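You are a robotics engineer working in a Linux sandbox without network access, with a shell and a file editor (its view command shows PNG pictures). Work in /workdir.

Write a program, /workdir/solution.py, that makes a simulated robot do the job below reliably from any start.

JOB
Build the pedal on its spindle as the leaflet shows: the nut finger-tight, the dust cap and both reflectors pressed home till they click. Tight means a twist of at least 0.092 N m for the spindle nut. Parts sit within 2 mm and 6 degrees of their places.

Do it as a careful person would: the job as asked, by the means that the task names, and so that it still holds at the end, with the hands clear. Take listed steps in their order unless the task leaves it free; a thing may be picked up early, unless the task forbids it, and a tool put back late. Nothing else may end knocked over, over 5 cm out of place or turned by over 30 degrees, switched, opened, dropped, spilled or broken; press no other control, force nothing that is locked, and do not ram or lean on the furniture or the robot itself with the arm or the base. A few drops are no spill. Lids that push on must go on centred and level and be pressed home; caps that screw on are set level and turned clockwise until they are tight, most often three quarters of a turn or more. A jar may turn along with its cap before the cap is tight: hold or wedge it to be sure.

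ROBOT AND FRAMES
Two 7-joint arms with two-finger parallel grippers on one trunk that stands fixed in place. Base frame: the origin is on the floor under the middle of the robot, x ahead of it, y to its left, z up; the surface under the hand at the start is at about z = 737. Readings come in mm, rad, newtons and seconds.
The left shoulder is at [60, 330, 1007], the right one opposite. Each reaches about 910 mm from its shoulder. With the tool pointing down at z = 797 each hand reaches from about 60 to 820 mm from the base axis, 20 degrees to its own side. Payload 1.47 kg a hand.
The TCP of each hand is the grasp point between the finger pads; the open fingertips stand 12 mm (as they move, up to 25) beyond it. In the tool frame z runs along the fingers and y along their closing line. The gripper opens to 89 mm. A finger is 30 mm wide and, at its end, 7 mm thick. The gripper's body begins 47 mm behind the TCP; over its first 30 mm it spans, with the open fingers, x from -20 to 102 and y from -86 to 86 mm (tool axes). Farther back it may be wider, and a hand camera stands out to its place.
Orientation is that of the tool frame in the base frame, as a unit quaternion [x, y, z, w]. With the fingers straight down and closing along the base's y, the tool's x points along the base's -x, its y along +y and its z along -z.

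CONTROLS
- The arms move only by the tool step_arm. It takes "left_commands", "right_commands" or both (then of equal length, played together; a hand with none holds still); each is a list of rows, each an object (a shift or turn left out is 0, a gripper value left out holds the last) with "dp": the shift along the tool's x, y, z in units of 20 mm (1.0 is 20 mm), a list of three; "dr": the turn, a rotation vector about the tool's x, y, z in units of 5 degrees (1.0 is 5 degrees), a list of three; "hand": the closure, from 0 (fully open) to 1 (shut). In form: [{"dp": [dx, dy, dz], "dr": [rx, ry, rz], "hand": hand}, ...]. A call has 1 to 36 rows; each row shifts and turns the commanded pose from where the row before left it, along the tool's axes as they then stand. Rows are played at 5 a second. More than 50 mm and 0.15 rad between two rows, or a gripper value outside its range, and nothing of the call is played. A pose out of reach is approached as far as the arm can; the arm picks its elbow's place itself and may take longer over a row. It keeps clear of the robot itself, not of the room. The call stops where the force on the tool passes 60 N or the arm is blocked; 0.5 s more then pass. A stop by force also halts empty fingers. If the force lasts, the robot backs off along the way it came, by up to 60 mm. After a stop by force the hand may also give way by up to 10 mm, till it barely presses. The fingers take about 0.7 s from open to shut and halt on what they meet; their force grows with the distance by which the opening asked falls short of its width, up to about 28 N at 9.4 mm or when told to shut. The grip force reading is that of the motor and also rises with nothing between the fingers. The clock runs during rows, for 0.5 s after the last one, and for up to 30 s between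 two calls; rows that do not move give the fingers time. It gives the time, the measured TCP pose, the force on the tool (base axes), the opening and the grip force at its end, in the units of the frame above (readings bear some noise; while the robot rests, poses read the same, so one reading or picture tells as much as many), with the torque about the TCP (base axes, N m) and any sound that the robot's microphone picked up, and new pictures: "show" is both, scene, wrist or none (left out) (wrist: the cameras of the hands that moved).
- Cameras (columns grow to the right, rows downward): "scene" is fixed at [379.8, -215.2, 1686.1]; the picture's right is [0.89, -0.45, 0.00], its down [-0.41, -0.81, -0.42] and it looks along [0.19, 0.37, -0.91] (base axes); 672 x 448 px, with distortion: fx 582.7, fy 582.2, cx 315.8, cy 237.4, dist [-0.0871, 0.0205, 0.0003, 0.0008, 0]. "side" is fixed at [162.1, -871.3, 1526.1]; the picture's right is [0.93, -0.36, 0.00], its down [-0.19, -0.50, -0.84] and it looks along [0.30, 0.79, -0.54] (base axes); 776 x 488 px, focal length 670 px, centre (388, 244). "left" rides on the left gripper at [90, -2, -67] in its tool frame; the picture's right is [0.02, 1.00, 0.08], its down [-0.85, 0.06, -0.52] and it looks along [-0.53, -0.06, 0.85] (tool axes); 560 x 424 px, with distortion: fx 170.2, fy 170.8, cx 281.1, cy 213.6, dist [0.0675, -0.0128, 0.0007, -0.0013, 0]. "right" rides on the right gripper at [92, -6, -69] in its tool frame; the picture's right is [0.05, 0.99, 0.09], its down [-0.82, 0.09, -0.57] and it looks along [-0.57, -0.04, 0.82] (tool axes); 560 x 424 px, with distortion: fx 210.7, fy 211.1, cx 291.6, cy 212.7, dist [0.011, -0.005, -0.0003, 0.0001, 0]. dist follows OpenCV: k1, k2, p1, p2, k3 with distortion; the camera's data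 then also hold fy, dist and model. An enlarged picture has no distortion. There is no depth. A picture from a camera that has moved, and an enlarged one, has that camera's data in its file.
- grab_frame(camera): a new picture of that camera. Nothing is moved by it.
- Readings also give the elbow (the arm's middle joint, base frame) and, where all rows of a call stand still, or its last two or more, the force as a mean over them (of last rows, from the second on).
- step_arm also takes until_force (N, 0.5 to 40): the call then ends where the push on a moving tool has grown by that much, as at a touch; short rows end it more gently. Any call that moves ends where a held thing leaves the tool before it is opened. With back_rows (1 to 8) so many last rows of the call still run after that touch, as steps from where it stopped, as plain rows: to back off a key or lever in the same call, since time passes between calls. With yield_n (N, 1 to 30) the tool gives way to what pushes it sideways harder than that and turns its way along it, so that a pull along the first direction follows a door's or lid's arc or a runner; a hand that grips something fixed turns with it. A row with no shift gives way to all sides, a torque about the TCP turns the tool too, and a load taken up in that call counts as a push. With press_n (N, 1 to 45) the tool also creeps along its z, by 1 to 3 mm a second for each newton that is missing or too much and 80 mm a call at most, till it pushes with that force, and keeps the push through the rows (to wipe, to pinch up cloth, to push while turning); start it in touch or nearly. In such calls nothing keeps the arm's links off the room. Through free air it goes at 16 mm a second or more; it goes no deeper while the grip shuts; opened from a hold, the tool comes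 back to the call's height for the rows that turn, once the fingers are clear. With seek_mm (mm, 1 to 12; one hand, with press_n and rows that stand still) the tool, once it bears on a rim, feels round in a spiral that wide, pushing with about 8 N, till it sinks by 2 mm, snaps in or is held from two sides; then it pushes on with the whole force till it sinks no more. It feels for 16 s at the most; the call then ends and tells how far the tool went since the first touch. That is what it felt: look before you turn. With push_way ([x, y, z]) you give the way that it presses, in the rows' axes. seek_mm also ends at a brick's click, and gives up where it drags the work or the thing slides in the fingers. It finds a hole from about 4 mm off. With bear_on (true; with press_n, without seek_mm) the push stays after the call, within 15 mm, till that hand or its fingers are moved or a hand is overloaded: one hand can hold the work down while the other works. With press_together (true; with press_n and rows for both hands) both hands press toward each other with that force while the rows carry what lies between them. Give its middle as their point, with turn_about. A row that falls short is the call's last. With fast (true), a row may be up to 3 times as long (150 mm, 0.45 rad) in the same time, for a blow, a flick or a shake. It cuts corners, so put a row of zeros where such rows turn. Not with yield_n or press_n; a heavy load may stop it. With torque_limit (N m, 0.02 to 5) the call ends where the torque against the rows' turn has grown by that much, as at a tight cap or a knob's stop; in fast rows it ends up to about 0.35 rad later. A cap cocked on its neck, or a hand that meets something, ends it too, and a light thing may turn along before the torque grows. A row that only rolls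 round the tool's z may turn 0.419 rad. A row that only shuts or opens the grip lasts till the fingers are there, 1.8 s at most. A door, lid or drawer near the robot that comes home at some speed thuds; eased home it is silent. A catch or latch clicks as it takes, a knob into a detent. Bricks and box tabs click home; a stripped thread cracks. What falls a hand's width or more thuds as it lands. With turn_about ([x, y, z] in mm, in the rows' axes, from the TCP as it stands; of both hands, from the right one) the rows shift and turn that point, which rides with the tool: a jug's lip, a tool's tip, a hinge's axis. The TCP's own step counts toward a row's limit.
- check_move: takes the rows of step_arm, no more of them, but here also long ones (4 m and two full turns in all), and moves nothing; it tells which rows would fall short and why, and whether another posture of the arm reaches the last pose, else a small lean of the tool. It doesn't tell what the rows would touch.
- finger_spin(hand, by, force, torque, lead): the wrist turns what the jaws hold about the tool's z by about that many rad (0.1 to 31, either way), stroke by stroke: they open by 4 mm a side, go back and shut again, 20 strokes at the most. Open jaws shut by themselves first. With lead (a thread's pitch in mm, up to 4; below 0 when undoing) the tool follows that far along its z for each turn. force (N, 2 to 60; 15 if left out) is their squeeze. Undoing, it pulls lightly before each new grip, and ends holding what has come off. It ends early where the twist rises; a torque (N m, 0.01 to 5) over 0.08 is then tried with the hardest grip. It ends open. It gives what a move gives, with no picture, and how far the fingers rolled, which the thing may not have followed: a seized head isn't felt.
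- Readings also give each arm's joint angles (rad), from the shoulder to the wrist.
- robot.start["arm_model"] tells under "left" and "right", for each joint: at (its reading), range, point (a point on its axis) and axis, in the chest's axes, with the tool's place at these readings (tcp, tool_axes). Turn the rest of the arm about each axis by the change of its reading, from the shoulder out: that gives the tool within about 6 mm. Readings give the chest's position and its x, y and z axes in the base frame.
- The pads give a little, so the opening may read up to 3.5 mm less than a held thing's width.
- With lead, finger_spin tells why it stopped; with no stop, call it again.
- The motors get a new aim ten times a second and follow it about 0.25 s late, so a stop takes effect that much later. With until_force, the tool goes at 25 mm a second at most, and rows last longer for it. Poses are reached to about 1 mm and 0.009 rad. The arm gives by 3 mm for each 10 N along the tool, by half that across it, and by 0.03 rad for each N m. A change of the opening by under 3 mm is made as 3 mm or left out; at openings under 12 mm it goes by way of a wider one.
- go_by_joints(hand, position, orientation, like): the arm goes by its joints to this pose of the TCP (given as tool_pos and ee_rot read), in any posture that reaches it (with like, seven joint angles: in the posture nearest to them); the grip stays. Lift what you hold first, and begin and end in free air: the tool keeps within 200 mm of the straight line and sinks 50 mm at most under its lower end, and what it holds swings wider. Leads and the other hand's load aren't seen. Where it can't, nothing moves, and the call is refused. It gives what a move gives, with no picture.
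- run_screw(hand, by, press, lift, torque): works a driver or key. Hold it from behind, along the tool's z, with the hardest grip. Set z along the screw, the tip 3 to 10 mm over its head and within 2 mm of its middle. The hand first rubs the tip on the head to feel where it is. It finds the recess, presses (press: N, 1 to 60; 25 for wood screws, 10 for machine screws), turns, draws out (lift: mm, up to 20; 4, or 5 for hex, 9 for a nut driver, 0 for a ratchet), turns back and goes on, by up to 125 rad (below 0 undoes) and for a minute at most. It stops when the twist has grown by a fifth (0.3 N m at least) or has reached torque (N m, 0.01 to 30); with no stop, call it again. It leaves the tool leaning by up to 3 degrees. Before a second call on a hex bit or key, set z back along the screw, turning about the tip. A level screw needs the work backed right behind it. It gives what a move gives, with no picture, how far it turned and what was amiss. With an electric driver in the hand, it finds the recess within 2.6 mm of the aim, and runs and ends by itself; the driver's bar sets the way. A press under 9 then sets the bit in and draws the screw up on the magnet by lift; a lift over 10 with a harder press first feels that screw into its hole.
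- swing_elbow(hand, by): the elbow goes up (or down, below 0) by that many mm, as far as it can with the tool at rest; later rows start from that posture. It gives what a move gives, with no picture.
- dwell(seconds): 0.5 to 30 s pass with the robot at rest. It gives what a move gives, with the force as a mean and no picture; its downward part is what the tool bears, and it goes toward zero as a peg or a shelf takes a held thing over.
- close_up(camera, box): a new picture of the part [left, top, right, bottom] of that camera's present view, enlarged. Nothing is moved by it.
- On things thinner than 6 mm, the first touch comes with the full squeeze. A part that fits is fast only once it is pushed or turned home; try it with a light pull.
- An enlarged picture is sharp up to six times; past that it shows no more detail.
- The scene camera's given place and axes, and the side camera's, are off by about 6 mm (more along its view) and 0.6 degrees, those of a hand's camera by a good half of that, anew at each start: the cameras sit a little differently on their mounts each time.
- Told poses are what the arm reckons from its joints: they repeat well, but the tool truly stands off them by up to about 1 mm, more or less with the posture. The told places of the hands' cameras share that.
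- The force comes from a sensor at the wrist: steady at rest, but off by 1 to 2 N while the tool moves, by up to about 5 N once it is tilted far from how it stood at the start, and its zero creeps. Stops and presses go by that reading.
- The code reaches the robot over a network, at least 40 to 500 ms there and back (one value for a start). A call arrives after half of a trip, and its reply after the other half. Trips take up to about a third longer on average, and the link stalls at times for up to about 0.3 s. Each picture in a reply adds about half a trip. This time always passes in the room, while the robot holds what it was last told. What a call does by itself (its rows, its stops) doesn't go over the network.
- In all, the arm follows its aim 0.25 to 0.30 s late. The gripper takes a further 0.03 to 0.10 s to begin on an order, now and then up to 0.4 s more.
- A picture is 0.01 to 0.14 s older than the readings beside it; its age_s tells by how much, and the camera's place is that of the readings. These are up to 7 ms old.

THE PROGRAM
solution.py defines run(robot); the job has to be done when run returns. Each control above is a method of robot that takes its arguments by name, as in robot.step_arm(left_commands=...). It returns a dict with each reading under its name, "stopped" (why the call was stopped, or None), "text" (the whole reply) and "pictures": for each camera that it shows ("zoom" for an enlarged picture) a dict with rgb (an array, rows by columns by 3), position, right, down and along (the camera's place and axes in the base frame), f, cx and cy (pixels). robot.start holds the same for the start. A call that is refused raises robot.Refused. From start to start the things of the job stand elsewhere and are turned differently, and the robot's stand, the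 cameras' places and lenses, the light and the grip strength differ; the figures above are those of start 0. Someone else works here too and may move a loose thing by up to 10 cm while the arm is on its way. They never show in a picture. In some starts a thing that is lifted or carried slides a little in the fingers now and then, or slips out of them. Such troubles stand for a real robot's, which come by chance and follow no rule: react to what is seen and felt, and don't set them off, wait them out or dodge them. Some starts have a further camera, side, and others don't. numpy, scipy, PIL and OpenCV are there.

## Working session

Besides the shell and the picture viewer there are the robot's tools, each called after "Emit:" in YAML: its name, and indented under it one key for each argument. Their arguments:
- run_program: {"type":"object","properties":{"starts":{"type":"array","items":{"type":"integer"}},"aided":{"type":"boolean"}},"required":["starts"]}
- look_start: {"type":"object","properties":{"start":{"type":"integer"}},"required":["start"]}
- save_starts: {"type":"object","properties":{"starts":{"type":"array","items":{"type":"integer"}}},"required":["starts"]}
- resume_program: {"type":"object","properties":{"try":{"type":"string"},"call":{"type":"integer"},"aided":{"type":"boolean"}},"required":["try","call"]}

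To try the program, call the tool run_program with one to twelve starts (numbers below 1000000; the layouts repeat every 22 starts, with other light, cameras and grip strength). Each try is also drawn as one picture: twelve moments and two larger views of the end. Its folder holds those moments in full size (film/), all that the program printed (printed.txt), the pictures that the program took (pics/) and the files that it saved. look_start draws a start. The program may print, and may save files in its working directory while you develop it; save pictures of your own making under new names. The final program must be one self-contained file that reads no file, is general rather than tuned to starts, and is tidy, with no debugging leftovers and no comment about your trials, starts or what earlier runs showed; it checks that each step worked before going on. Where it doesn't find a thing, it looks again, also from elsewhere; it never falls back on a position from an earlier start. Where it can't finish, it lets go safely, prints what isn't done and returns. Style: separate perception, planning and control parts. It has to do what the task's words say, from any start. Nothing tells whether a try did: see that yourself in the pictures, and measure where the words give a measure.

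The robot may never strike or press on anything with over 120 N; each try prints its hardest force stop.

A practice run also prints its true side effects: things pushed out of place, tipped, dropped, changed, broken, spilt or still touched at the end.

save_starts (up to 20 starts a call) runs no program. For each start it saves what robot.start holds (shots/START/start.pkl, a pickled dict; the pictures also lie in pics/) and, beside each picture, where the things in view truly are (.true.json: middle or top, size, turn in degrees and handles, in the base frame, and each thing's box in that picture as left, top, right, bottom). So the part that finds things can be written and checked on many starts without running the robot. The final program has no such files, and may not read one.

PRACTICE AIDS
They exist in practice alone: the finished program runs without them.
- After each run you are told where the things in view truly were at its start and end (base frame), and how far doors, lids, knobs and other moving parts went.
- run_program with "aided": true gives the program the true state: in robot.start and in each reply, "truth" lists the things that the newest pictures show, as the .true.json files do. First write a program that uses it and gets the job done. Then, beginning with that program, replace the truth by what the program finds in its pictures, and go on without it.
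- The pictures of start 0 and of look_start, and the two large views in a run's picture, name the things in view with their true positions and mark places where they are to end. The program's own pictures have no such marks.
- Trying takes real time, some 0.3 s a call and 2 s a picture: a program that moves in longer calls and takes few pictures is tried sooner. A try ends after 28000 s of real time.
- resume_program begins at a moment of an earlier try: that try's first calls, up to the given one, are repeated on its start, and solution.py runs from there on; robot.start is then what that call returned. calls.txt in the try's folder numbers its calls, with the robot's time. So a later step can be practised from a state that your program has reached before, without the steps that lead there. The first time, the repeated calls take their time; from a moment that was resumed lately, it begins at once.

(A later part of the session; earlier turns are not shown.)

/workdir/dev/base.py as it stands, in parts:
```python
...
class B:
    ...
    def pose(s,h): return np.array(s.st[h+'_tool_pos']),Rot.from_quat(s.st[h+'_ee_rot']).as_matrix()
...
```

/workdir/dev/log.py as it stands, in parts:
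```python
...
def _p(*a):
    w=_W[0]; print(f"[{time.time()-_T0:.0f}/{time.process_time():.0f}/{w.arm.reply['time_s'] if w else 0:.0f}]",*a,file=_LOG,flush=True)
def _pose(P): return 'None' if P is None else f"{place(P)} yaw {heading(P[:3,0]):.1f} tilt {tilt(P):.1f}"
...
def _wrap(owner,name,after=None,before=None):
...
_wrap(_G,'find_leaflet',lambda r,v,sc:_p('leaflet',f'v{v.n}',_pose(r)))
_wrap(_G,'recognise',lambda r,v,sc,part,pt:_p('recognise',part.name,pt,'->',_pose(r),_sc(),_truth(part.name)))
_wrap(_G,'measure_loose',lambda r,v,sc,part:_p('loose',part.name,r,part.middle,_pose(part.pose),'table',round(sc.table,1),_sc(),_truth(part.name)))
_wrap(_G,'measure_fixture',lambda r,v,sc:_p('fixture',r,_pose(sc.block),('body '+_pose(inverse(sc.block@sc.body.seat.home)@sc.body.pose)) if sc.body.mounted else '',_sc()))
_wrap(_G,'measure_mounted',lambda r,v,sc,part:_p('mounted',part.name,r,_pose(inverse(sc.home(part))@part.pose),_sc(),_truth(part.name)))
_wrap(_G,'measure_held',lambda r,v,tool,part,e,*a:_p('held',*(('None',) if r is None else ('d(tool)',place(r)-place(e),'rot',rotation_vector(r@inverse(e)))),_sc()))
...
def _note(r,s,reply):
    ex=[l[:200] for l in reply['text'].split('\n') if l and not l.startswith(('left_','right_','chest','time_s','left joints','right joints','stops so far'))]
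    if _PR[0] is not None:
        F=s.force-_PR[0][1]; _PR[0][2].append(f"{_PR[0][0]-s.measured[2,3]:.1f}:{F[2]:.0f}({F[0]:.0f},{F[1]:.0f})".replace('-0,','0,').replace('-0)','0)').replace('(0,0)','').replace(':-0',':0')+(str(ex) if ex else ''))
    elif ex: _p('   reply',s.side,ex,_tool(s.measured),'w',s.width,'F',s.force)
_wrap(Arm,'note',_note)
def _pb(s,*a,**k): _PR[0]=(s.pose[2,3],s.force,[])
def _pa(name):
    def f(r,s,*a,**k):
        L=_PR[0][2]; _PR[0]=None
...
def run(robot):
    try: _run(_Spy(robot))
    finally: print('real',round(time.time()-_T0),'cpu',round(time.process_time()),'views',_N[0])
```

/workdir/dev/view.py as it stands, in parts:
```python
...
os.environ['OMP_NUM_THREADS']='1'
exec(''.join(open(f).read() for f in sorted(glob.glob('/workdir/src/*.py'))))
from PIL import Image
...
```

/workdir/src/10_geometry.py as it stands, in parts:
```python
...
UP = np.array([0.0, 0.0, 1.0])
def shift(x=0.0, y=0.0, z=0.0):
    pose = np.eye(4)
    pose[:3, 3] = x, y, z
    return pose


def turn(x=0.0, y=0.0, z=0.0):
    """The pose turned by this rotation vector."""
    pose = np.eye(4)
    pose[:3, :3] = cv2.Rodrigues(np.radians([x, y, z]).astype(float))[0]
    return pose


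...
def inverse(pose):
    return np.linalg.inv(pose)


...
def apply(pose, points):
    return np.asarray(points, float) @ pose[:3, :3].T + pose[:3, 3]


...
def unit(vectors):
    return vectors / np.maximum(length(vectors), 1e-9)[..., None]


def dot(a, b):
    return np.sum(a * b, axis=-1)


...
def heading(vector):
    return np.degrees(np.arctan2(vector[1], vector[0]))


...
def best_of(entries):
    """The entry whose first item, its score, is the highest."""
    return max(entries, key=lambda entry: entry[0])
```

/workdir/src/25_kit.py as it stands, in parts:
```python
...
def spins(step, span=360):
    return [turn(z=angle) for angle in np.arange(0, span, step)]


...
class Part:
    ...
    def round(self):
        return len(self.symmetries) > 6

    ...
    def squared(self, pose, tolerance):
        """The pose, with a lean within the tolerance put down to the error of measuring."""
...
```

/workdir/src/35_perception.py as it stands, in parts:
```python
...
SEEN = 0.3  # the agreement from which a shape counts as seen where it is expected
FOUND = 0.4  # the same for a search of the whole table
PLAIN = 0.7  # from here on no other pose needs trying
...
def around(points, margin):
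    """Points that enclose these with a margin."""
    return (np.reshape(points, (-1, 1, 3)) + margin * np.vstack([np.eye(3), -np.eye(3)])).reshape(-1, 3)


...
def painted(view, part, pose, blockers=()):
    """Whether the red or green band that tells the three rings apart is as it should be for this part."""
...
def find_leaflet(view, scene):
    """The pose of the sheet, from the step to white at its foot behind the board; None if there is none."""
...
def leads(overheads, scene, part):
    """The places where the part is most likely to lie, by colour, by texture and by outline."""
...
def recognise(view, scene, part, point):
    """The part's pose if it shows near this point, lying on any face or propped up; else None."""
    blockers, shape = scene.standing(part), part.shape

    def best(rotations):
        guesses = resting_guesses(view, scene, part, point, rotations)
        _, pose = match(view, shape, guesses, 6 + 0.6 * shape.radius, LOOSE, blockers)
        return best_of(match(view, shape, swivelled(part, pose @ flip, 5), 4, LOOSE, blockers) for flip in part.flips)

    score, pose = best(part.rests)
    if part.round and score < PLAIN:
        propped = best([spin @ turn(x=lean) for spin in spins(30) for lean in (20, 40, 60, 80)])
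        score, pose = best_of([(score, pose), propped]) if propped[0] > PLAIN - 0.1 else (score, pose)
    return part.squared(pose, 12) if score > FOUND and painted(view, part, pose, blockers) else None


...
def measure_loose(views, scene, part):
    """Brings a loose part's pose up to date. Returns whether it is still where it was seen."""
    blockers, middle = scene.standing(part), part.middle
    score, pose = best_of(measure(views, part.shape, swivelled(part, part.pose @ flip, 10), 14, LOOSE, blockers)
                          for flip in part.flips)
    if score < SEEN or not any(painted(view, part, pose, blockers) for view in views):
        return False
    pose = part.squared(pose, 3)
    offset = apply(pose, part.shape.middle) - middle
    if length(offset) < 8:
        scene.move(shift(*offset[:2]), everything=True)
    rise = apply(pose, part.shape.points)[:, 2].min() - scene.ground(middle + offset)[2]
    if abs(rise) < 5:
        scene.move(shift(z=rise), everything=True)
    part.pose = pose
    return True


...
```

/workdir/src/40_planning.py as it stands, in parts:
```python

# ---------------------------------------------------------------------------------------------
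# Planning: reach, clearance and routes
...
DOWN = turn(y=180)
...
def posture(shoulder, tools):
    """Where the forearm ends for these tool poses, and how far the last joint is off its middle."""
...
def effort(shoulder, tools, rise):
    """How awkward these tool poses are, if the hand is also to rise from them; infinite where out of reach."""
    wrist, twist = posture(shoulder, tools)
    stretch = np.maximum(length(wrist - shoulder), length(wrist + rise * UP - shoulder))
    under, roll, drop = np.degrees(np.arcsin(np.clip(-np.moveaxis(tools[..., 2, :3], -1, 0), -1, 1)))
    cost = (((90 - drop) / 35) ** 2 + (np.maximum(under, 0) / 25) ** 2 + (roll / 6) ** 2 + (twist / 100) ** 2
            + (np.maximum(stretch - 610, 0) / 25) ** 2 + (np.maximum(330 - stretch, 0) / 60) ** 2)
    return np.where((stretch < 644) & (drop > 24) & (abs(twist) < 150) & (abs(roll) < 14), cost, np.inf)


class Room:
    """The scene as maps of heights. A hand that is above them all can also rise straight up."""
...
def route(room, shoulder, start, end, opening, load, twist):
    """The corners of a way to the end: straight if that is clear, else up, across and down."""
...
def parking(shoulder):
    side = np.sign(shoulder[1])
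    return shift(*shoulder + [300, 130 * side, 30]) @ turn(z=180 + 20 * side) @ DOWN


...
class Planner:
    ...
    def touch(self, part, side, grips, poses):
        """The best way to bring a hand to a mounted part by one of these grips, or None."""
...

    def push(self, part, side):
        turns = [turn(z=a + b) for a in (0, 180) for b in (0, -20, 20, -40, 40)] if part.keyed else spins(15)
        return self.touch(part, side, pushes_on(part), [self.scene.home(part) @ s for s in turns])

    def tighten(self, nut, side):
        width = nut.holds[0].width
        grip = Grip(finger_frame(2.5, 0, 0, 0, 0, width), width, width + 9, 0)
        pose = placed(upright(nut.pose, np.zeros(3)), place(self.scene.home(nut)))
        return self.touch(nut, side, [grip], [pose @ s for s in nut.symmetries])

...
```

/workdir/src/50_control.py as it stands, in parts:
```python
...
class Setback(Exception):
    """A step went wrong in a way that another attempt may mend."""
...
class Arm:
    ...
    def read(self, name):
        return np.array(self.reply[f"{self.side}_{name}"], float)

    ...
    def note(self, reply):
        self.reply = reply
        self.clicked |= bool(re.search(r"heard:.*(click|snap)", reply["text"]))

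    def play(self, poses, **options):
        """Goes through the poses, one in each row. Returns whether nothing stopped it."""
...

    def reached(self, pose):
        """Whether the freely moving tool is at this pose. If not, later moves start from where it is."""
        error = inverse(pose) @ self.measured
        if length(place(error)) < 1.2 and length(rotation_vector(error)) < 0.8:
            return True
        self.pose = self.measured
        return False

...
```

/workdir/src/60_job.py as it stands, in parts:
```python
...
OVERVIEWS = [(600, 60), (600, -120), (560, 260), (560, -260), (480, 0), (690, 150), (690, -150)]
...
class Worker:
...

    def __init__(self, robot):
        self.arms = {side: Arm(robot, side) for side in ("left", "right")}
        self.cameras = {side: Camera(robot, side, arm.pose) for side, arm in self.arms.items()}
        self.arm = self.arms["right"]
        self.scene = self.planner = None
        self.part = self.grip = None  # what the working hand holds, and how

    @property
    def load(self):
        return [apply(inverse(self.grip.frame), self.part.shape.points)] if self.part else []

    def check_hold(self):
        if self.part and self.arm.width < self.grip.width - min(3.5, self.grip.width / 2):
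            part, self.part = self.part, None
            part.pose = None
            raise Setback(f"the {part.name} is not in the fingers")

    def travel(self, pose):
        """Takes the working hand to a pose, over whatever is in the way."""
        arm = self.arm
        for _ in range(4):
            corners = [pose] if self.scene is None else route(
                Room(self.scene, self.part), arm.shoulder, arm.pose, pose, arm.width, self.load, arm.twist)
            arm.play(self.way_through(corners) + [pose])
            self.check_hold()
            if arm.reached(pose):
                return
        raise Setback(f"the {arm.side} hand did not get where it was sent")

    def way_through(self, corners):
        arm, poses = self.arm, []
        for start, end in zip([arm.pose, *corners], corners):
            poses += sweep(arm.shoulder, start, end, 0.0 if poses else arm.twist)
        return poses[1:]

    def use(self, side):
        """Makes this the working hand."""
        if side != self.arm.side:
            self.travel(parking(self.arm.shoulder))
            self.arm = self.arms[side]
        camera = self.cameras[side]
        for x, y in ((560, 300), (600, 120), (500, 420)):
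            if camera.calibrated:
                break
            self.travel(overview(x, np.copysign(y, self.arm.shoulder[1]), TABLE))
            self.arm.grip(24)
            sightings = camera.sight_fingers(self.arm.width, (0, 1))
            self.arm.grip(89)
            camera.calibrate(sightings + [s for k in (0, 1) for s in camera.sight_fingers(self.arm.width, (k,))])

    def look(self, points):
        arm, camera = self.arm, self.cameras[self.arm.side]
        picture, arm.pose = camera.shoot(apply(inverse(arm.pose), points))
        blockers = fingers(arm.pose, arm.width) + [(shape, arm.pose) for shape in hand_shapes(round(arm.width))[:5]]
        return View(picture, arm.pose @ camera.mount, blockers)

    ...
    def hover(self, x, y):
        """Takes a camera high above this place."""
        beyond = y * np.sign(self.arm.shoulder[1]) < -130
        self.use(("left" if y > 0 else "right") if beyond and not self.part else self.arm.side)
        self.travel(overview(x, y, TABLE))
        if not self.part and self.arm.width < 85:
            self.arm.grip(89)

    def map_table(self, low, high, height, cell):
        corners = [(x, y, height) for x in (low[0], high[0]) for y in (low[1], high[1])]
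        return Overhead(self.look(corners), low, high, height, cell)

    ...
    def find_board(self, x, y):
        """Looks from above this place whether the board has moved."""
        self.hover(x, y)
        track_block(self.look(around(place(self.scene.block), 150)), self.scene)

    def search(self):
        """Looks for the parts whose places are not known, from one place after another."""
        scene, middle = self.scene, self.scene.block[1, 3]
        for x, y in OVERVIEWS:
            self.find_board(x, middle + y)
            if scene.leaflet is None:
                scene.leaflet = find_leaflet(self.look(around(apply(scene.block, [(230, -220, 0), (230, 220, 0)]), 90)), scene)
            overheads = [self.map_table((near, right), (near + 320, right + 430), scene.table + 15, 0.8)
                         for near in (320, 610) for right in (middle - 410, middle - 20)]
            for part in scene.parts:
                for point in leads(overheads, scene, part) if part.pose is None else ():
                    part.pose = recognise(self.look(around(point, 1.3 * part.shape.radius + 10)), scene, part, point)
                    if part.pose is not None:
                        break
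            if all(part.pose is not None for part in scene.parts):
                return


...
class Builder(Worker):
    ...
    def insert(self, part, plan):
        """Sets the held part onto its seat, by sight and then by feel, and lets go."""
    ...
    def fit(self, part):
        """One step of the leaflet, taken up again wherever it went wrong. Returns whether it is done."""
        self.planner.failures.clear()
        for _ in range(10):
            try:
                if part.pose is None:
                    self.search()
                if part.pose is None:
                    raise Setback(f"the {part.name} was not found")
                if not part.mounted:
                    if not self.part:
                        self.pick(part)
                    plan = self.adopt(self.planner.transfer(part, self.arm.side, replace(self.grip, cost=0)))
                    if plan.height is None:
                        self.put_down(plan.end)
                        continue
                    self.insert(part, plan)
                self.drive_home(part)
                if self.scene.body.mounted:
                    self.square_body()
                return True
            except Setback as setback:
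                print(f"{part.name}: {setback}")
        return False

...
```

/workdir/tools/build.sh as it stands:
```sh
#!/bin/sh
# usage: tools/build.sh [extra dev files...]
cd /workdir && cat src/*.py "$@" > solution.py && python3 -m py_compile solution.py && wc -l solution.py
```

View /tmp/a.png

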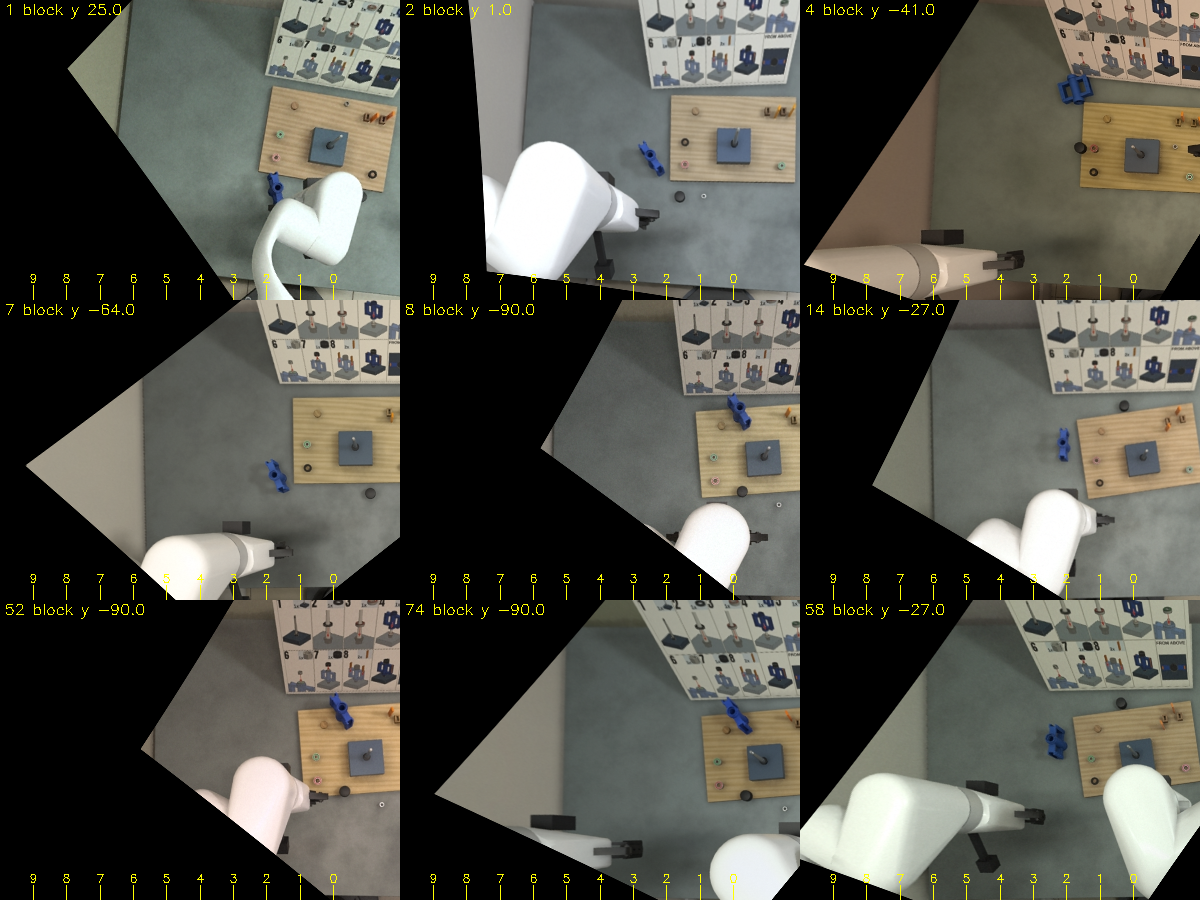

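```bash
cd /workdir && grep -E "press \[|mounted|touch|transfer red" runs/023_start52/log.txt | sed -E "s/'hardest press[^']*'(, )?//g; s/\[\]//g; s/; the commanded pose is now the measured one//" | cut -c1-520 | head -16
```

```text
[90/21/136] press [9.  4.  1.8] 10.3 1.7:0 3.4:0 5.0:0 6.7:0 8.2:0 10.3:0 10.1:0 w 23.5
[98/21/143] press [25.8  7.   4. ] 25.9 4.0:0 7.8:0 11.5:0 15.6:0 19.8:0 23.8:0 25.9:0 25.6:0 w 23.5
[100/21/146] touch seal right cost 5.5 w 0 end [611. -93. 819.] face -161 lean 52 roll 0 h None foot [-20.76   0.    27.62]
[105/22/153] mounted seal True [ 0.67  0.79 34.5 ] yaw -0.1 tilt 7.1 v26:0.81 v27:0.80 =0.80 t7.1 [([620.0, -89.0, 822.0], -92.0, 7)]
[135/22/177] press [44.9 38.   3.5] 25.9 2.9:2 3.7:7(-2,-1) 4.0:12(-4,-1) 4.2:16(-2,-1) 5.9:20(-4,-1) 6.6:24(-2,0) 9.3:25(-3,-1) 12.1:25(-1,-1) 15.3:25 17.2:28(-3,0) 19.4:29(-2,0) 21.8:31(-3,0) 25.6:30 25.7:35(-3,0) 25.9:40(-3,-1) 25.1:3(3,2) w 13.6
[138/22/180] touch seal right cost 5.6 w 0 end [614. -97. 819.] face -131 lean 52 roll 0 h None foot [-20.76   0.    27.62]
[143/23/188] mounted seal True [-0.3   0.23 13.28] yaw 0.5 tilt 13.3 v28:0.73 v29:0.75 =0.73 t13.3 [([620.0, -89.0, 801.0], -91.0, 13)]
[165/24/209] press [24.8 38.   3.5] 7.3 3.1:0 4.0:4(-1,0) 5.2:8(-3,0) 5.6:12(-1,0) 5.9:17(-3,0) 6.5:23(-4,0) 6.6:26(-4,0) 6.8:31(-4,-2) 7.0:36(-4,-1) 7.1:37(-2,0) 7.3:40(-2,-1) 6.0:2(3,2) w 13.9
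[167/24/212] touch seal right cost 5.7 w 0 end [611. -88. 819.] face 169 lean 52 roll 0 h None foot [-20.76   0.    27.62]
[172/25/220] mounted seal True [-0.17  0.03 12.02] yaw 1.1 tilt 6.7 v30:0.73 v31:0.82 =0.70 t6.7 [([620.0, -90.0, 800.0], -91.0, 12)]
[194/25/240] press [22.3 38.   3.5] 6.3 1.3:4(-2,-1) 1.6:9(-3,-1) 4.0:9(-1,-1) 4.3:14(-3,-1) 4.9:20(-5,-2) 5.1:24(-4,-2) 5.4:30(-5,-1) 5.6:34(-4,-1) 5.9:37(-2,-1) 6.3:41(-3,-1) 5.2:1(2,1) w 14.5
[196/25/242] touch seal left cost 5.5 w 0 end [614. -84. 818.] face 139 lean 52 roll 0 h None foot [-20.76   0.    27.62]
[204/25/256] touch seal left cost 5.5 w 0 end [614. -84. 818.] face 139 lean 52 roll 0 h None foot [-20.76   0.    27.62]
[209/26/265] touch seal left cost 5.5 w 0 end [614. -84. 818.] face 139 lean 52 roll 0 h None foot [-20.76   0.    27.62]
[213/26/272] touch seal left cost 5.5 w 0 end [614. -84. 818.] face 139 lean 52 roll 0 h None foot [-20.76   0.    27.62]
[218/27/279] mounted seal True [-0.06  0.31 10.05] yaw 0.4 tilt 10.8 v32:0.81 v33:0.79 =0.78 t10.8 [([620.0, -90.0, 798.0], -92.0, 11)]
```

```bash
cd /workdir && grep -E "press \[|mounted|transfer red" runs/023_start52/log.txt | sed -E "s/'hardest press[^']*'(, )?//g; s/\[\]//g; s/; the commanded pose is now the measured one//" | cut -c1-520 | sed -n 10,13p; python3 dev/view.py 4 400 23/52:20,22,24,25,26,-28,-30,-32
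```

```text
[245/27/303] press [21.1 38.   3.5] 15.8 3.0:0 3.9:4(-1,1) 4.2:7(-2,2) 5.3:12(-4,2) 5.6:15(-3,3) 5.8:18(-3,2) 6.0:22(-3,3) 6.2:25(-4,2) 6.5:30(-4,3) 6.7:33(-3,3) 10.1:32(-1,0) 14.1:29 15.7:34(-2,2) 15.8:39(-5,4) 14.1:3(2,-2) w 13.6
[252/28/314] mounted seal True [0.05 0.48 0.01] yaw 0.1 tilt 1.6 v34:0.77 v35:0.78 =0.70 t1.6 [([620.0, -90.0, 788.0], -91.0, 0)]
[253/29/314] transfer red bearing left cost 8.5 w 24 pick [551.  57. 774.] face 120 lean 45 roll -0 end [615. -86. 817.] face 139 lean 45 roll 0 h 0.0 foot [-15.09  -0.    24.29]
[262/30/331] transfer red bearing left cost 8.5 w 24 pick [551.  57. 774.] face 120 lean 45 roll -0 end [615. -86. 817.] face 139 lean 45 roll 0 h 0.0 foot [-15.09  -0.    24.29]
```

View /tmp/a.png

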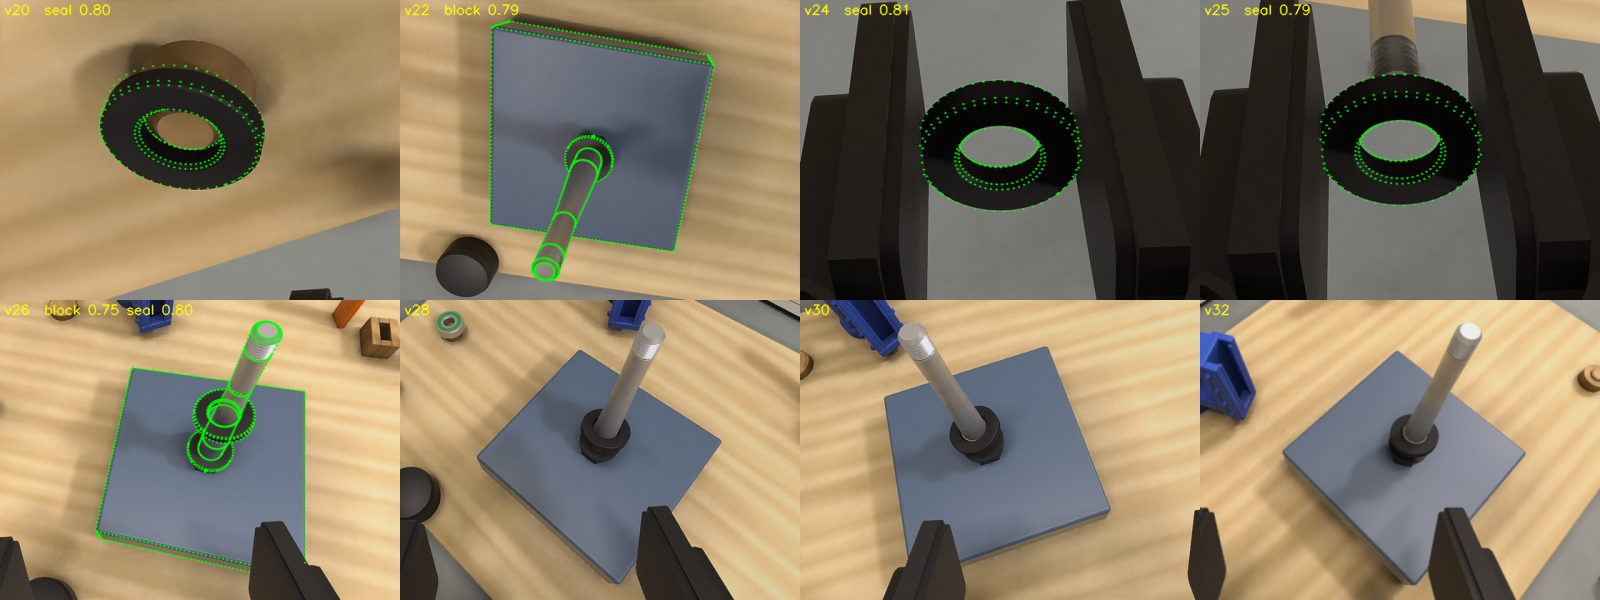

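```bash
cd /workdir && cat > tools/ed.py <<'EOF'
def sub(p,old,new,count=1):
    p='/workdir/'+p; s=open(p).read()
    assert old in s, ('missing',p,old[:80])
    assert count!=1 or s.count(old)==1, ('ambiguous',p,old[:80])
    open(p,'w').write(s.replace(old,new))
def between(p,a,b,new):
    """replace from the start of a up to (not including) b"""
    p='/workdir/'+p; s=open(p).read(); i=s.index(a); j=s.index(b,i+1) if b else len(s)
    open(p,'w').write(s[:i]+new+s[j:])
G,SH,K,V,PE,PL,C,J=['src/'+n+'.py' for n in '10_geometry 20_shapes 25_kit 30_vision 35_perception 40_planning 50_control 60_job'.split()]
L='dev/log.py'
EOF
python3 - <<'EOF'
import sys; sys.path.insert(0,'/workdir/tools')
from ed import *
sub(PL,"""    return shift(*shoulder + [300, 130 * side, 30]) @ turn(z=180 + 20 * side) @ DOWN""",
"""    return shift(*shoulder + [420, -20 * side, 80]) @ turn(z=180) @ DOWN @ turn(y=10)""")
sub(PL,"""    return np.where((stretch < 644) & (drop > 24) & (abs(twist) < 150) & (abs(roll) < 14), cost, np.inf)""",
"""    possible = (stretch < 644) & (drop > 24) & (abs(twist) < 150) & (abs(roll) < 14)
    return np.where(possible & (abs(wrist[..., 1]) < abs(shoulder[1]) + 60), cost, np.inf)  # a wall may be close""")
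sub(PL,"(np.maximum(330 - stretch, 0) / 60) ** 2)","(np.maximum(400 - stretch, 0) / 60) ** 2)")
between(PL,"    def push(self, part, side):","    def tighten(",'''    def push(self, part, side):
        """How to press a mounted part home. If it is cocked, one finger had best land on its high side."""
        turns = [turn(z=a + b) for a in (0, 180) for b in (0, -20, 20, -40, 40)] if part.keyed else spins(15)
        home = self.scene.home(part)
        grips = [replace(grip, frame=s @ grip.frame, cost=grip.cost + 25 * abs(dot((home @ s)[:3, 0], part.pose[:3, 2])))
                 for grip in pushes_on(part) for s in turns]
        return self.touch(part, side, grips, [home])

''')
sub(C,'''    def reached(self, pose):''','''    def raise_elbow(self):
        """Swings the elbow back over the line from shoulder to wrist, if it has strayed to one side."""
        wrist = posture(self.shoulder, self.pose)[0]
        if abs(dot(self.read("elbow") - self.shoulder, unit(np.cross(UP, wrist - self.shoulder)))) > 55:
            self.note(self.robot.swing_elbow(hand=self.side, by=150))
            self.pose = self.measured

    def reached(self, pose):''')
between(J,"    def travel(self, pose):","    def way_through",'''    def travel(self, pose):
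        """Takes the working hand to a pose, over whatever is in the way."""
        arm = self.arm
        for _ in range(3):
            corners = [pose] if self.scene is None else route(
                Room(self.scene, self.part), arm.shoulder, arm.pose, pose, arm.width, self.load, arm.twist)
            poses = self.way_through(corners) + [pose] * 2
            for leg in np.array_split(poses, len(poses) // 12 + 1):
                if len(poses) > 6:
                    arm.raise_elbow()
                going = arm.play(leg)
                self.check_hold()
                if not going:
                    break
            if arm.reached(pose):
                return
        raise Setback(f"the {arm.side} hand did not get where it was sent")

''')
sub(J,"((560, 300), (600, 120), (500, 420))","((560, 280), (600, 120), (660, 300))")
between(J,"    def search(self):","# ------------------------------------------------------------------",'''    def search(self, wanted):
        """Looks for all parts whose places are not known, from one place after another till the wanted one is found."""
        scene, middle = self.scene, self.scene.block[1, 3]
        for x, y in itertools.islice(self.lookouts, len(OVERVIEWS)):
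            self.find_board(x, middle + y)
            if scene.leaflet is None:
                behind = apply(scene.block, [(230, -220, 0), (230, 220, 0)])
                scene.leaflet = find_leaflet(self.look(around(behind, 90)), scene)
            overheads = [self.map_table((near, right), (near + 320, right + 430), scene.table + 15, 0.8)
                         for near in (320, 610) for right in (middle - 410, middle - 20)]
            for part in sorted(scene.parts, key=lambda part: -part.shape.radius):
                if part.pose is None:
                    part.pose = self.follow_up(part, leads(overheads, scene, part))
            if wanted.pose is not None and all(part.pose is not None for part in scene.parts if part.tall):
                return
        if wanted.pose is None:
            raise Setback(f"the {wanted.name} was not found")

    def follow_up(self, part, points):
        """The part's pose at whichever of these points it shows best, or None."""
        found = [(FOUND, None)]
        for point in points:
            found.append(recognise(self.look(around(point, 1.3 * part.shape.radius + 10)), self.scene, part, point))
            if found[-1][0] > PLAIN:
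                break
        return best_of(found)[1]


''')
sub(J,'''        self.part = self.grip = None  # what''','''        self.lookouts = itertools.cycle(OVERVIEWS)
        self.part = self.grip = None  # what''')
sub(J,'''                    self.search()
                if part.pose is None:
                    raise Setback(f"the {part.name} was not found")
''','''                    self.search(part)
''')
sub(J,'''        beyond = y * np.sign''','''        y = np.clip(y, -300, 300)
        beyond = y * np.sign''')
sub(K,'''    @property
    def keyed(self):''','''    @property
    def tall(self):
        return self.shape.high[2] > 15

    @property
    def keyed(self):''')
sub(PE,'''    """The part's pose if it shows near this point, lying on any face or propped up; else None."""''','''    """How well the part shows near this point, lying on any face or propped up: (agreement, pose)."""''')
sub(PE,"    return part.squared(pose, 12) if score > FOUND and painted(view, part, pose, blockers) else None","    return score * painted(view, part, pose, blockers), part.squared(pose, 12)")
sub(PE,"pose = part.squared(pose, 3)","pose = part.squared(pose, 8)")
sub(PE,"FOUND = 0.4 ","FOUND = 0.45 ")
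sub(L,"'stops so far'","'stops so far','hardest press'")
sub(L,"    elif ex: _p(","    elif ex and not _SW[0]: _p(")
sub(L,"_wrap(Arm,'note',_note)","""_wrap(Arm,'note',_note)
_SW=[0]; _EL=[0]
_wrap(Arm,'raise_elbow',lambda r,s:_SW.__setitem__(0,0),lambda s:_SW.__setitem__(0,1))
_wrap(Arm,'note',lambda r,s,reply:_EL.__setitem__(0,max(_EL[0],reply['left_elbow'][1])))""")
sub(L,"'views',_N[0])","'views',_N[0],'elbow',_EL[0])")
sub(L,"part.name,pt,'->',_pose(r),","part.name,pt,'->',round(r[0],2),_pose(r[1]),")
sub(L,"_pose(inverse(sc.home(part))@part.pose),","_pose(inverse(sc.home(part))@part.pose),'high',round(heading(-part.pose[:3,2])),")
EOF
tools/build.sh dev/log.py
```

```text
1965 solution.py
```

Emit:
run_program:
  starts: [52,45,63]
  aided: true

```text
start 52: the program ran to its end; ended at 256 s after 176 calls; force stops 0; side effects: none; picture: runs/025_start52/film.png
truly, at the start (base frame, mm): pedal seal middle [576.0, -236.0, 756.0], turned -101.0 degrees; red sealed bearing middle [555.0, 50.0, 757.0], turned -77.0 degrees; pedal body middle [746.0, -18.0, 787.0], turned 32.0 degrees; green sealed bearing middle [624.0, 55.0, 758.0], turned -79.0 degrees; spindle nut middle [487.0, -139.0, 739.0], turned 74.0 degrees; dust cap middle [524.0, -29.0, 757.0], turned -19.0 degrees; pedal reflector middle [751.0, -160.0, 772.0], turned 110.0 degrees; pedal reflector middle [722.0, -211.0, 772.0], turned 110.0 degrees; spindle block middle [620.0, -90.0, 812.0], turned -86.0 degrees; pedal board middle [649.0, -87.0, 747.0], turned -86.0 degrees
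truly, at the end (base frame, mm): pedal seal middle [620.0, -90.0, 788.0], turned -94.0 degrees; red sealed bearing middle [555.0, 50.0, 757.0], turned -77.0 degrees; pedal body middle [746.0, -18.0, 787.0], turned 32.0 degrees; green sealed bearing middle [624.0, 54.0, 758.0], turned -79.0 degrees; spindle nut middle [487.0, -139.0, 739.0], turned 74.0 degrees; dust cap middle [525.0, -29.0, 757.0], turned -19.0 degrees; pedal reflector middle [751.0, -160.0, 772.0], turned 110.0 degrees; pedal reflector middle [723.0, -211.0, 772.0], turned 110.0 degrees; spindle block middle [620.0, -90.0, 812.0], turned -86.0 degrees; pedal board middle [650.0, -87.0, 747.0], turned -86.0 degrees
seal: fitted
red bearing: no hand can get at it
red bearing: no hand can get at it
red bearing: no hand can get at it
red bearing: no hand can get at it
red bearing: no hand can get at it
red bearing: no hand can get at it
red bearing: no hand can get at it
red bearing: no hand can get at it
red bearing: no hand can get at it
red bearing: no hand can get at it
Not done: red bearing, body, green bearing, nut, dust cap, first reflector, second reflector
real 227 cpu 46 views 31 elbow 400.2

start 45: the program ran to its end; ended at 397 s after 327 calls; force stops 0; side effects: pedal body is still touched; picture: runs/025_start45/film.png
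truly, at the start (base frame, mm): pedal seal middle [574.0, -111.0, 765.0], turned 91.0 degrees; red sealed bearing middle [621.0, 176.0, 766.0], turned 74.0 degrees; pedal body middle [524.0, 180.0, 784.0], turned 14.0 degrees; green sealed bearing middle [689.0, 165.0, 767.0], turned -83.0 degrees; spindle nut middle [784.0, -33.0, 760.0], turned -89.0 degrees; dust cap middle [508.0, -80.0, 754.0], turned -70.0 degrees; pedal reflector middle [736.0, -107.0, 781.0], turned 90.0 degrees; pedal reflector middle [741.0, -152.0, 781.0], turned 83.0 degrees; spindle block middle [651.0, 25.0, 822.0], turned -99.0 degrees; pedal board middle [681.0, 20.0, 756.0], turned -99.0 degrees
truly, at the end (base frame, mm): pedal seal middle [651.0, 25.0, 797.0], turned 158.0 degrees; red sealed bearing middle [651.0, 25.0, 802.0], turned 68.0 degrees; pedal body middle [484.0, 309.0, 1038.0], turned 20.0 degrees; green sealed bearing middle [689.0, 165.0, 767.0], turned -83.0 degrees; spindle nut middle [784.0, -33.0, 760.0], turned -89.0 degrees; dust cap middle [508.0, -80.0, 754.0], turned -70.0 degrees; pedal reflector middle [736.0, -107.0, 781.0], turned 90.0 degrees; pedal reflector middle [741.0, -152.0, 781.0], turned 83.0 degrees
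seal: fitted
red bearing: no grip was settled on
red bearing: no grip was settled on
red bearing: no grip was settled on
red bearing: fitted
body: the left hand did not get where it was sent
body: the left hand did not get where it was sent
body: the left hand did not get where it was sent
body: the left hand did not get where it was sent
body: the left hand did not get where it was sent
body: the left hand did not get where it was sent
body: the left hand did not get where it was sent
body: the left hand did not get where it was sent
body: the left hand did not get where it was sent
body: the left hand did not get where it was sent
Not done: body, green bearing, nut, dust cap, first reflector, second reflector
real 337 cpu 53 views 46 elbow 375.0

start 63: the program ran to its end; ended at 2077 s after 988 calls; force stops 0; side effects: pedal nut was dropped, not set down; picture: runs/025_start63/film.png
truly, at the start (base frame, mm): pedal seal middle [574.0, -113.0, 758.0], turned -88.0 degrees; red sealed bearing middle [599.0, 155.0, 759.0], turned 73.0 degrees; pedal body middle [639.0, -127.0, 787.0], turned 160.0 degrees; green sealed bearing middle [665.0, 149.0, 760.0], turned -96.0 degrees; spindle nut middle [571.0, 47.0, 753.0], turned 160.0 degrees; dust cap middle [825.0, -181.0, 748.0], turned -125.0 degrees; pedal reflector middle [715.0, -111.0, 773.0], turned 77.0 degrees; pedal reflector middle [741.0, -114.0, 773.0], turned 93.0 degrees; spindle block middle [638.0, 17.0, 811.0], turned -96.0 degrees
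truly, at the end (base frame, mm): pedal seal middle [633.0, 17.0, 788.0], turned -118.0 degrees; red sealed bearing middle [633.0, 17.0, 792.0], turned 66.0 degrees; pedal body middle [633.0, 16.0, 825.0], turned -97.0 degrees; green sealed bearing middle [633.0, 16.0, 860.0], turned 153.0 degrees; spindle nut middle [813.0, -1.0, 742.0], turned -10.0 degrees; dust cap middle [825.0, -181.0, 748.0], turned -125.0 degrees; pedal reflector middle [716.0, -111.0, 773.0], turned 77.0 degrees; pedal reflector middle [742.0, -114.0, 773.0], turned 92.0 degrees
seal: fitted
red bearing: fitted
body: fitted
green bearing: the green bearing did not go on
green bearing: the green bearing did not go on
green bearing: the green bearing did not go on
green bearing: the green bearing did not go on
green bearing: the green bearing did not go on
green bearing: the green bearing did not go on
green bearing: the green bearing did not go on
green bearing: fitted
nut: the nut did not go on
nut: the nut did not stay on
nut: no hand can get at it
nut: no hand can get at it
nut: no hand can get at it
nut: no hand can get at it
nut: no hand can get at it
nut: no hand can get at it
nut: no hand can get at it
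nut: no hand can get at it
Not done: nut, dust cap, first reflector, second reflector
real 2254 cpu 85 views 163 elbow 450.0
```

```bash
cd /workdir; cat > tools/lg.sh <<'EOF'
#!/bin/sh
# tools/lg.sh run start : the log without the survey's chatter
grep -v -E "recognise|calib|sight_block|track|leaflet" /workdir/runs/$(printf %03d $1)_*start$2/log.txt | sed -E "s/; the commanded pose is now the measured one//; s/\[ +/[/g; s/ +/ /g; s/\. / /g; s/\.\]/]/g; s/ roll -?0//g; s/(h [0-9]+\.[0-9])[0-9]+/\1/; s/^\[[0-9]+\/[0-9]+\/([0-9]+)\]/\1/; s/ tilt 0.0//g"
EOF
chmod +x tools/lg.sh; tools/lg.sh 25 52 | head -24 | cut -c1-420; echo; tools/lg.sh 25 45 | grep -v -E "^[0-9]+ transfer red" | uniq -f1 | head -48 | cut -c1-420
```

```text
27 not reached [0.35 0 1.56] [-0.45 -0.04 -0.1 ]
29 size_block [620.71 -88.94 746.41] yaw 4.3 0.9888 [([620.0, -90.0, 812.0], -86.0, 0)]
32 not reached [-0.85 1.64 -1.34] [-0.15 -0.04 -0.39]
33 transfer seal left cost 7.8 w 24 pick [575 -235 774] face 135 lean 45 end [618 -87 809] face 139 lean 45 h 0.0 foot [-14.43 0 18.83]
55 loose seal True [575.73 -236.48 756.03] [575.73 -236.48 754 ] yaw 10.1 table 734.2 v18:0.91 v19:0.94 =0.91 t5.1 [([576.0, -236.0, 756.0], -101.0, 0)]
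55 transfer seal left cost 7.5 w 24 pick [570 -229 775] face 130 lean 45 end [612 -82 807] face 139 lean 45 h 0.0 foot [-8.43 0 21.83]
65 work_free True -8.1:0 w 23.5
65 transfer seal left cost 4.5 w 24 end [612 -82 807] face 139 lean 45 h 0.0 foot [-8.43 0 21.83]
72 fixture True [619.74 -89.93 746.93] yaw 4.4 v20:0.84 v21:0.69 =0.80 t0.3
72 held d(tool) [1.15 0.02 -0.55] rot [0.01 -1.08 0.02] v22:0.89
75 held d(tool) [0.12 -0.05 -0.46] rot [-0.01 2.39 -0 ] v23:0.79
81 press [9 4 1.8] 9.4 9.2:0 w 23.5
95 press [86.5 7 4 ] 52.1 51.5:1 52.0:5(-2,2) 52.1:8(-1,1) 52.0:1 w 23.5
98 touch seal left cost 5.5 w 0 end [613 -84 819] face 139 lean 52 h None foot [-20.77 -0 27.63]
103 fixture True [619.42 -90.14 746.39] yaw 4.5 v24:0.72 v25:0.82 =0.70 t0.2
103 mounted seal True [1.55 0.33 32.56] yaw -0.0 tilt 1.2 high 142 v24:0.85 v25:0.80 =0.80 t1.2 [([621.0, -89.0, 820.0], -92.0, 1)]
129 press [41.8 38 3.5] 24.3 2.7:1 2.9:6(-2,2) 4.0:9(-2,1) 4.2:13(-3,2) 4.4:16(-4,3) 4.7:19(-3,2) 5.0:22(-3,2) 6.5:23(-2,1) 8.1:26(-1,1) 9.1:28(-3,2) 13.0:28(-1,0) 15.7:29(-2,1) 18.8:30(-2,1) 19.9:30(0,-1) 22.2:33(-4,3) 24.0:35(-4,2) 24.3:39(-4,2) 23.0:2(2,-3) w 13.9
132 touch seal left cost 6.1 w 0 end [610 -88 819] face 169 lean 52 h None foot [-20.77 0 27.63]
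139 fixture True [619.66 -90.31 746.83] yaw 4.5 v26:0.77 v27:0.60 =0.72 t0.3
139 mounted seal True [0.07 0.54 12.19] yaw 1.2 tilt 13.2 high 138 v26:0.82 v27:0.62 =0.70 t13.2 [([620.0, -90.0, 800.0], -93.0, 13)]
162 press [23.7 38 3.5] 7.8 4.7:5(-2,1) 5.0:9(-2,1) 6.2:12(-4,2) 6.3:16(-3,3) 6.5:21(-4,2) 6.7:24(-4,3) 6.7:29(-5,4) 6.9:32(-3,2) 7.2:35(-3,2) 7.8:39(-5,3) 7.3:2(1,-1) w 13.3
165 touch seal right cost 5.8 w 0 end [614 -97 819] face -130 lean 52 h None foot [-20.77 -0 27.63]
171 not reached [1.9 1 -0.9] [-0.12 -0.13 0.1 ]
186 fixture True [620.16 -89.81 746.85] yaw 4.5 v28:0.74 v29:0.81 =0.73 t0.3

29 not reached [-0.75 0.9 0.76] [0.02 -0.4 -0.11]
30 size_block [652.35 25.6 757.15] yaw 81.2 0.9823 [([651.0, 25.0, 822.0], -99.0, 0)]
34 transfer seal left cost 7.8 w 24 pick [577 -113 785] face 100 lean 5 end [657 24 875] face 156 lean 5 h 59.4 foot [-7.18 -0 19.41]
56 not reached [-1.7 0.45 0.12] [0.06 -0.11 0.17]
59 loose seal True [573.45 -110.88 764.21] [573.45 -110.88 762.19] yaw -15.1 table 742.5 v21:0.89 v22:0.85 =0.83 t2.5 [([574.0, -111.0, 765.0], 91.0, 0)]
59 transfer seal left cost 7.8 w 24 pick [573 -104 782] face 90 lean -0 end [643 26 872] face 156 lean -0 h 59.4 foot [7 -0 19.41]
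70 work_free True -3.8:-1 -6.9:-1 -10.4:-1 w 23.6
70 transfer seal left cost 6.8 w 24 end [643 26 872] face 156 lean -0 h 59.4 foot [7 -0 19.41]
77 fixture True [651.56 25.12 756.08] yaw -8.9 v23:0.80 v24:0.76 =0.74 t0.3
77 held d(tool) [-0.18 -0.05 -0.33] rot [0.08 -0.58 0 ] v25:0.82
80 held d(tool) [0.25 0.07 -0.26] rot [-0.02 0.35 0 ] v26:0.81
87 press [9 4 1.8] 10.4 10.3:0 w 23.6
94 press [25.5 7 4 ] 25.9 25.5:0 w 23.6
97 touch seal left cost 5.5 w 0 end [643 29 828] face 156 lean 52 h None foot [-20.75 0 27.61]
105 fixture True [650 23.48 756.13] yaw -9.0 v27:0.75 v28:0.72 =0.72 t0.1
105 mounted seal True [0.81 0.72 32.26] yaw 0.4 tilt 1.4 high -19 v27:0.83 v28:0.85 =0.83 t1.4 [([652.0, 25.0, 830.0], 158.0, 1)]
132 press [41.5 38 3.5] 26.1 3.5:4(-2,1) 4.6:6(-1,0) 6.8:8(-2,1) 8.8:10 11.0:11(-2,0) 11.8:14(-2,0) 15.1:15(-2,1) 18.2:14(0,-1) 19.5:18(-3,1) 20.8:20(-3,1) 25.0:19(-1,0) 25.3:23(-3,1) 25.5:28(-4,3) 25.7:31(-4,2) 25.8:34(-5,2) 26.1:38(-5,2) 24.6:2(1,-2) w 13.3
135 touch seal left cost 6.1 w 0 end [645 31 828] face 126 lean 52 h None foot [-20.75 -0 27.61]
139 not reached [0.8 0.43 0.79] [-0.16 -0.31 0.46]
143 fixture True [650.78 23.08 754.79] yaw -9.0 v29:0.72 v30:0.74 =0.52 t0.2
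143 mounted seal True [-0.47 -0.07 11.28] yaw 1.6 tilt 7.9 high 160 v29:0.78 v30:0.80 =0.67 t7.9 [([651.0, 25.0, 809.0], 159.0, 12)]
168 press [21.8 38 3.5] 16.0 3.0:4(-1,1) 4.2:6(-1,0) 4.5:12(-2,2) 4.6:16(-4,3) 5.0:20(-3,2) 5.4:24(-4,3) 5.6:27(-4,2) 6.2:30(-3,2) 15.6:23(-2,1) 15.7:26 15.9:31(-3,2) 15.9:35(-4,3) 16.0:38(-3,1) 14.6:1(1,-1) w 13.3
172 touch seal right cost 5.9 w 0 end [647 15 827] face -114 lean 52 h None foot [-20.75 -0 27.61]
189 not reached [1.03 -1.05 -0.46] [-0.16 -0.21 0.04]
193 fixture True [651.12 24.75 757.38] yaw -9.2 v31:0.75 v32:0.74 =0.71 t0.1
193 mounted seal True [-0.18 0.17 -0.43] yaw 0.5 tilt 2.1 high 31 v31:0.79 v32:0.80 =0.79 t2.1 [([651.0, 25.0, 797.0], 158.0, 0)]
201 not reached [1.3 0.3 1.1] [0.02 -0.13 -0.23]
177 cannot play left hand would fall short: row 5, 6, 7, 8, 9, 10, 22, 23, 24, 25, 26, 27, 28, 29 (row 5: joint 6, 7 at its end (1 is at the shoulder); short by 19.0 mm and 0.052 rad; another posture of the arm reaches the last pose)
177 cannot play left hand would fall short: row 5, 6, 7, 8, 9, 10 (row 5: joint 6, 7 at its end (1 is at the shoulder); short by 19.0 mm and 0.052 rad; another posture of the arm reaches the last pose)
177 cannot play left hand would fall short: row 9, 10, 22, 23, 24, 25, 26, 27 (row 9: joint 6 at its end (1 is at the shoulder); short by 7.0 mm and 0.017 rad; another posture of the arm reaches the last pose)
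177 cannot play left hand would fall short: row 9, 10 (row 9: joint 6 at its end (1 is at the shoulder); short by 7.0 mm and 0.017 rad; another posture of the arm reaches the last pose)
177 cannot play left hand would fall short: row 9, 10, 22, 23, 24, 25, 26, 27 (row 9: joint 6, 7 at its end (1 is at the shoulder); short by 24.0 mm and 0.017 rad; another posture of the arm reaches the last pose)
177 cannot play left hand would fall short: row 9, 10 (row 9: joint 6, 7 at its end (1 is at the shoulder); short by 24.0 mm and 0.017 rad; another posture of the arm reaches the last pose)
177 cannot play left hand would fall short: row 5, 6, 7, 8, 9, 10, 11, 24, 25, 26, 27, 28 (row 5: joint 6, 7 at its end (1 is at the shoulder); short by 13.0 mm and 0.052 rad; another posture of the arm reaches the last pose)
177 cannot play left hand would fall short: row 5, 6, 7, 8, 9, 10, 11 (row 5: joint 6, 7 at its end (1 is at the shoulder); short by 13.0 mm and 0.052 rad; another posture of the arm reaches the last pose)
177 cannot play left hand would fall short: row 8, 9, 10, 11, 12, 13, 14, 15, 16, 17 (row 8: joint 6 at its end (1 is at the shoulder); short by 22.0 mm and 0.157 rad; another posture of the arm reaches the last pose)
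177 cannot play left hand would fall short: row 15, 16, 17, 18, 19 (row 15: joint 6 at its end (1 is at the shoulder); short by 8.0 mm and 0.052 rad; another posture of the arm reaches the last pose)
177 cannot play left hand would fall short: row 9, 10, 22, 23, 24, 25, 26, 27 (row 9: joint 6 at its end (1 is at the shoulder); short by 15.0 mm and 0.052 rad; another posture of the arm reaches the last pose)
177 cannot play left hand would fall short: row 9, 10 (row 9: joint 6 at its end (1 is at the shoulder); short by 15.0 mm and 0.052 rad; another posture of the arm reaches the last pose)
177 cannot play left hand would fall short: row 6, 7, 8, 9, 10 (row 6: joint 6, 7 at its end (1 is at the shoulder); short by 10.0 mm and 0.035 rad; another posture of the arm reaches the last pose)
177 cannot play left hand would fall short: row 7, 8, 9, 10, 11, 12, 13, 14, 15, 16, 17, 18, 19, 20, 21, 22, 23, 24 (row 7: joint 5, 6 at its end (1 is at the shoulder); short by 12.0 mm and 0.105 rad; another posture of the arm reaches the last pose)
177 cannot play left hand would fall short: row 13, 14, 15, 16, 17, 18, 19, 20, 21, 22, 23 (row 13: joint 5, 6 at its end (1 is at the shoulder); short by 13.0 mm and 0.105 rad; another posture of the arm reaches the last pose)
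177 SETBACK no grip was settled on
177 cannot play left hand would fall short: row 3, 4, 5, 6, 7, 8, 9, 10, 11, 12, 13, 14, 15, 16, 17, 18 (row 3: joint 6, 7 at its end (1 is at the shoulder); short by 38.0 mm and 0.07 rad; another posture of the arm reaches the last pose)
177 cannot play left hand would fall short: row 5, 6, 7, 8, 9, 10 (row 5: joint 6, 7 at its end (1 is at the shoulder); short by 10.0 mm and 0.017 rad; another posture of the arm reaches the last pose)
177 cannot play left hand would fall short: row 9, 10, 11, 12, 13, 14, 15, 16, 17, 18, 19, 20, 21, 22, 23, 24 (row 9: joint 6 at its end (1 is at the shoulder); short by 13.0 mm and 0.122 rad; another posture of the arm reaches the last pose)
177 cannot play left hand would fall short: row 18, 19, 20 (row 18: joint 6 at its end (1 is at the shoulder); short by 13.0 mm and 0.122 rad; another posture of the arm reaches the last pose)
177 cannot play left hand would fall short: row 3, 4, 5, 6, 7, 8, 9, 10, 11, 12, 13, 14, 15, 16, 17, 18, 19, 20, 21 (row 3: joint 6 at its end (1 is at the shoulder); short by 6.0 mm and 0.017 rad; another posture of the arm reaches the last pose)
```

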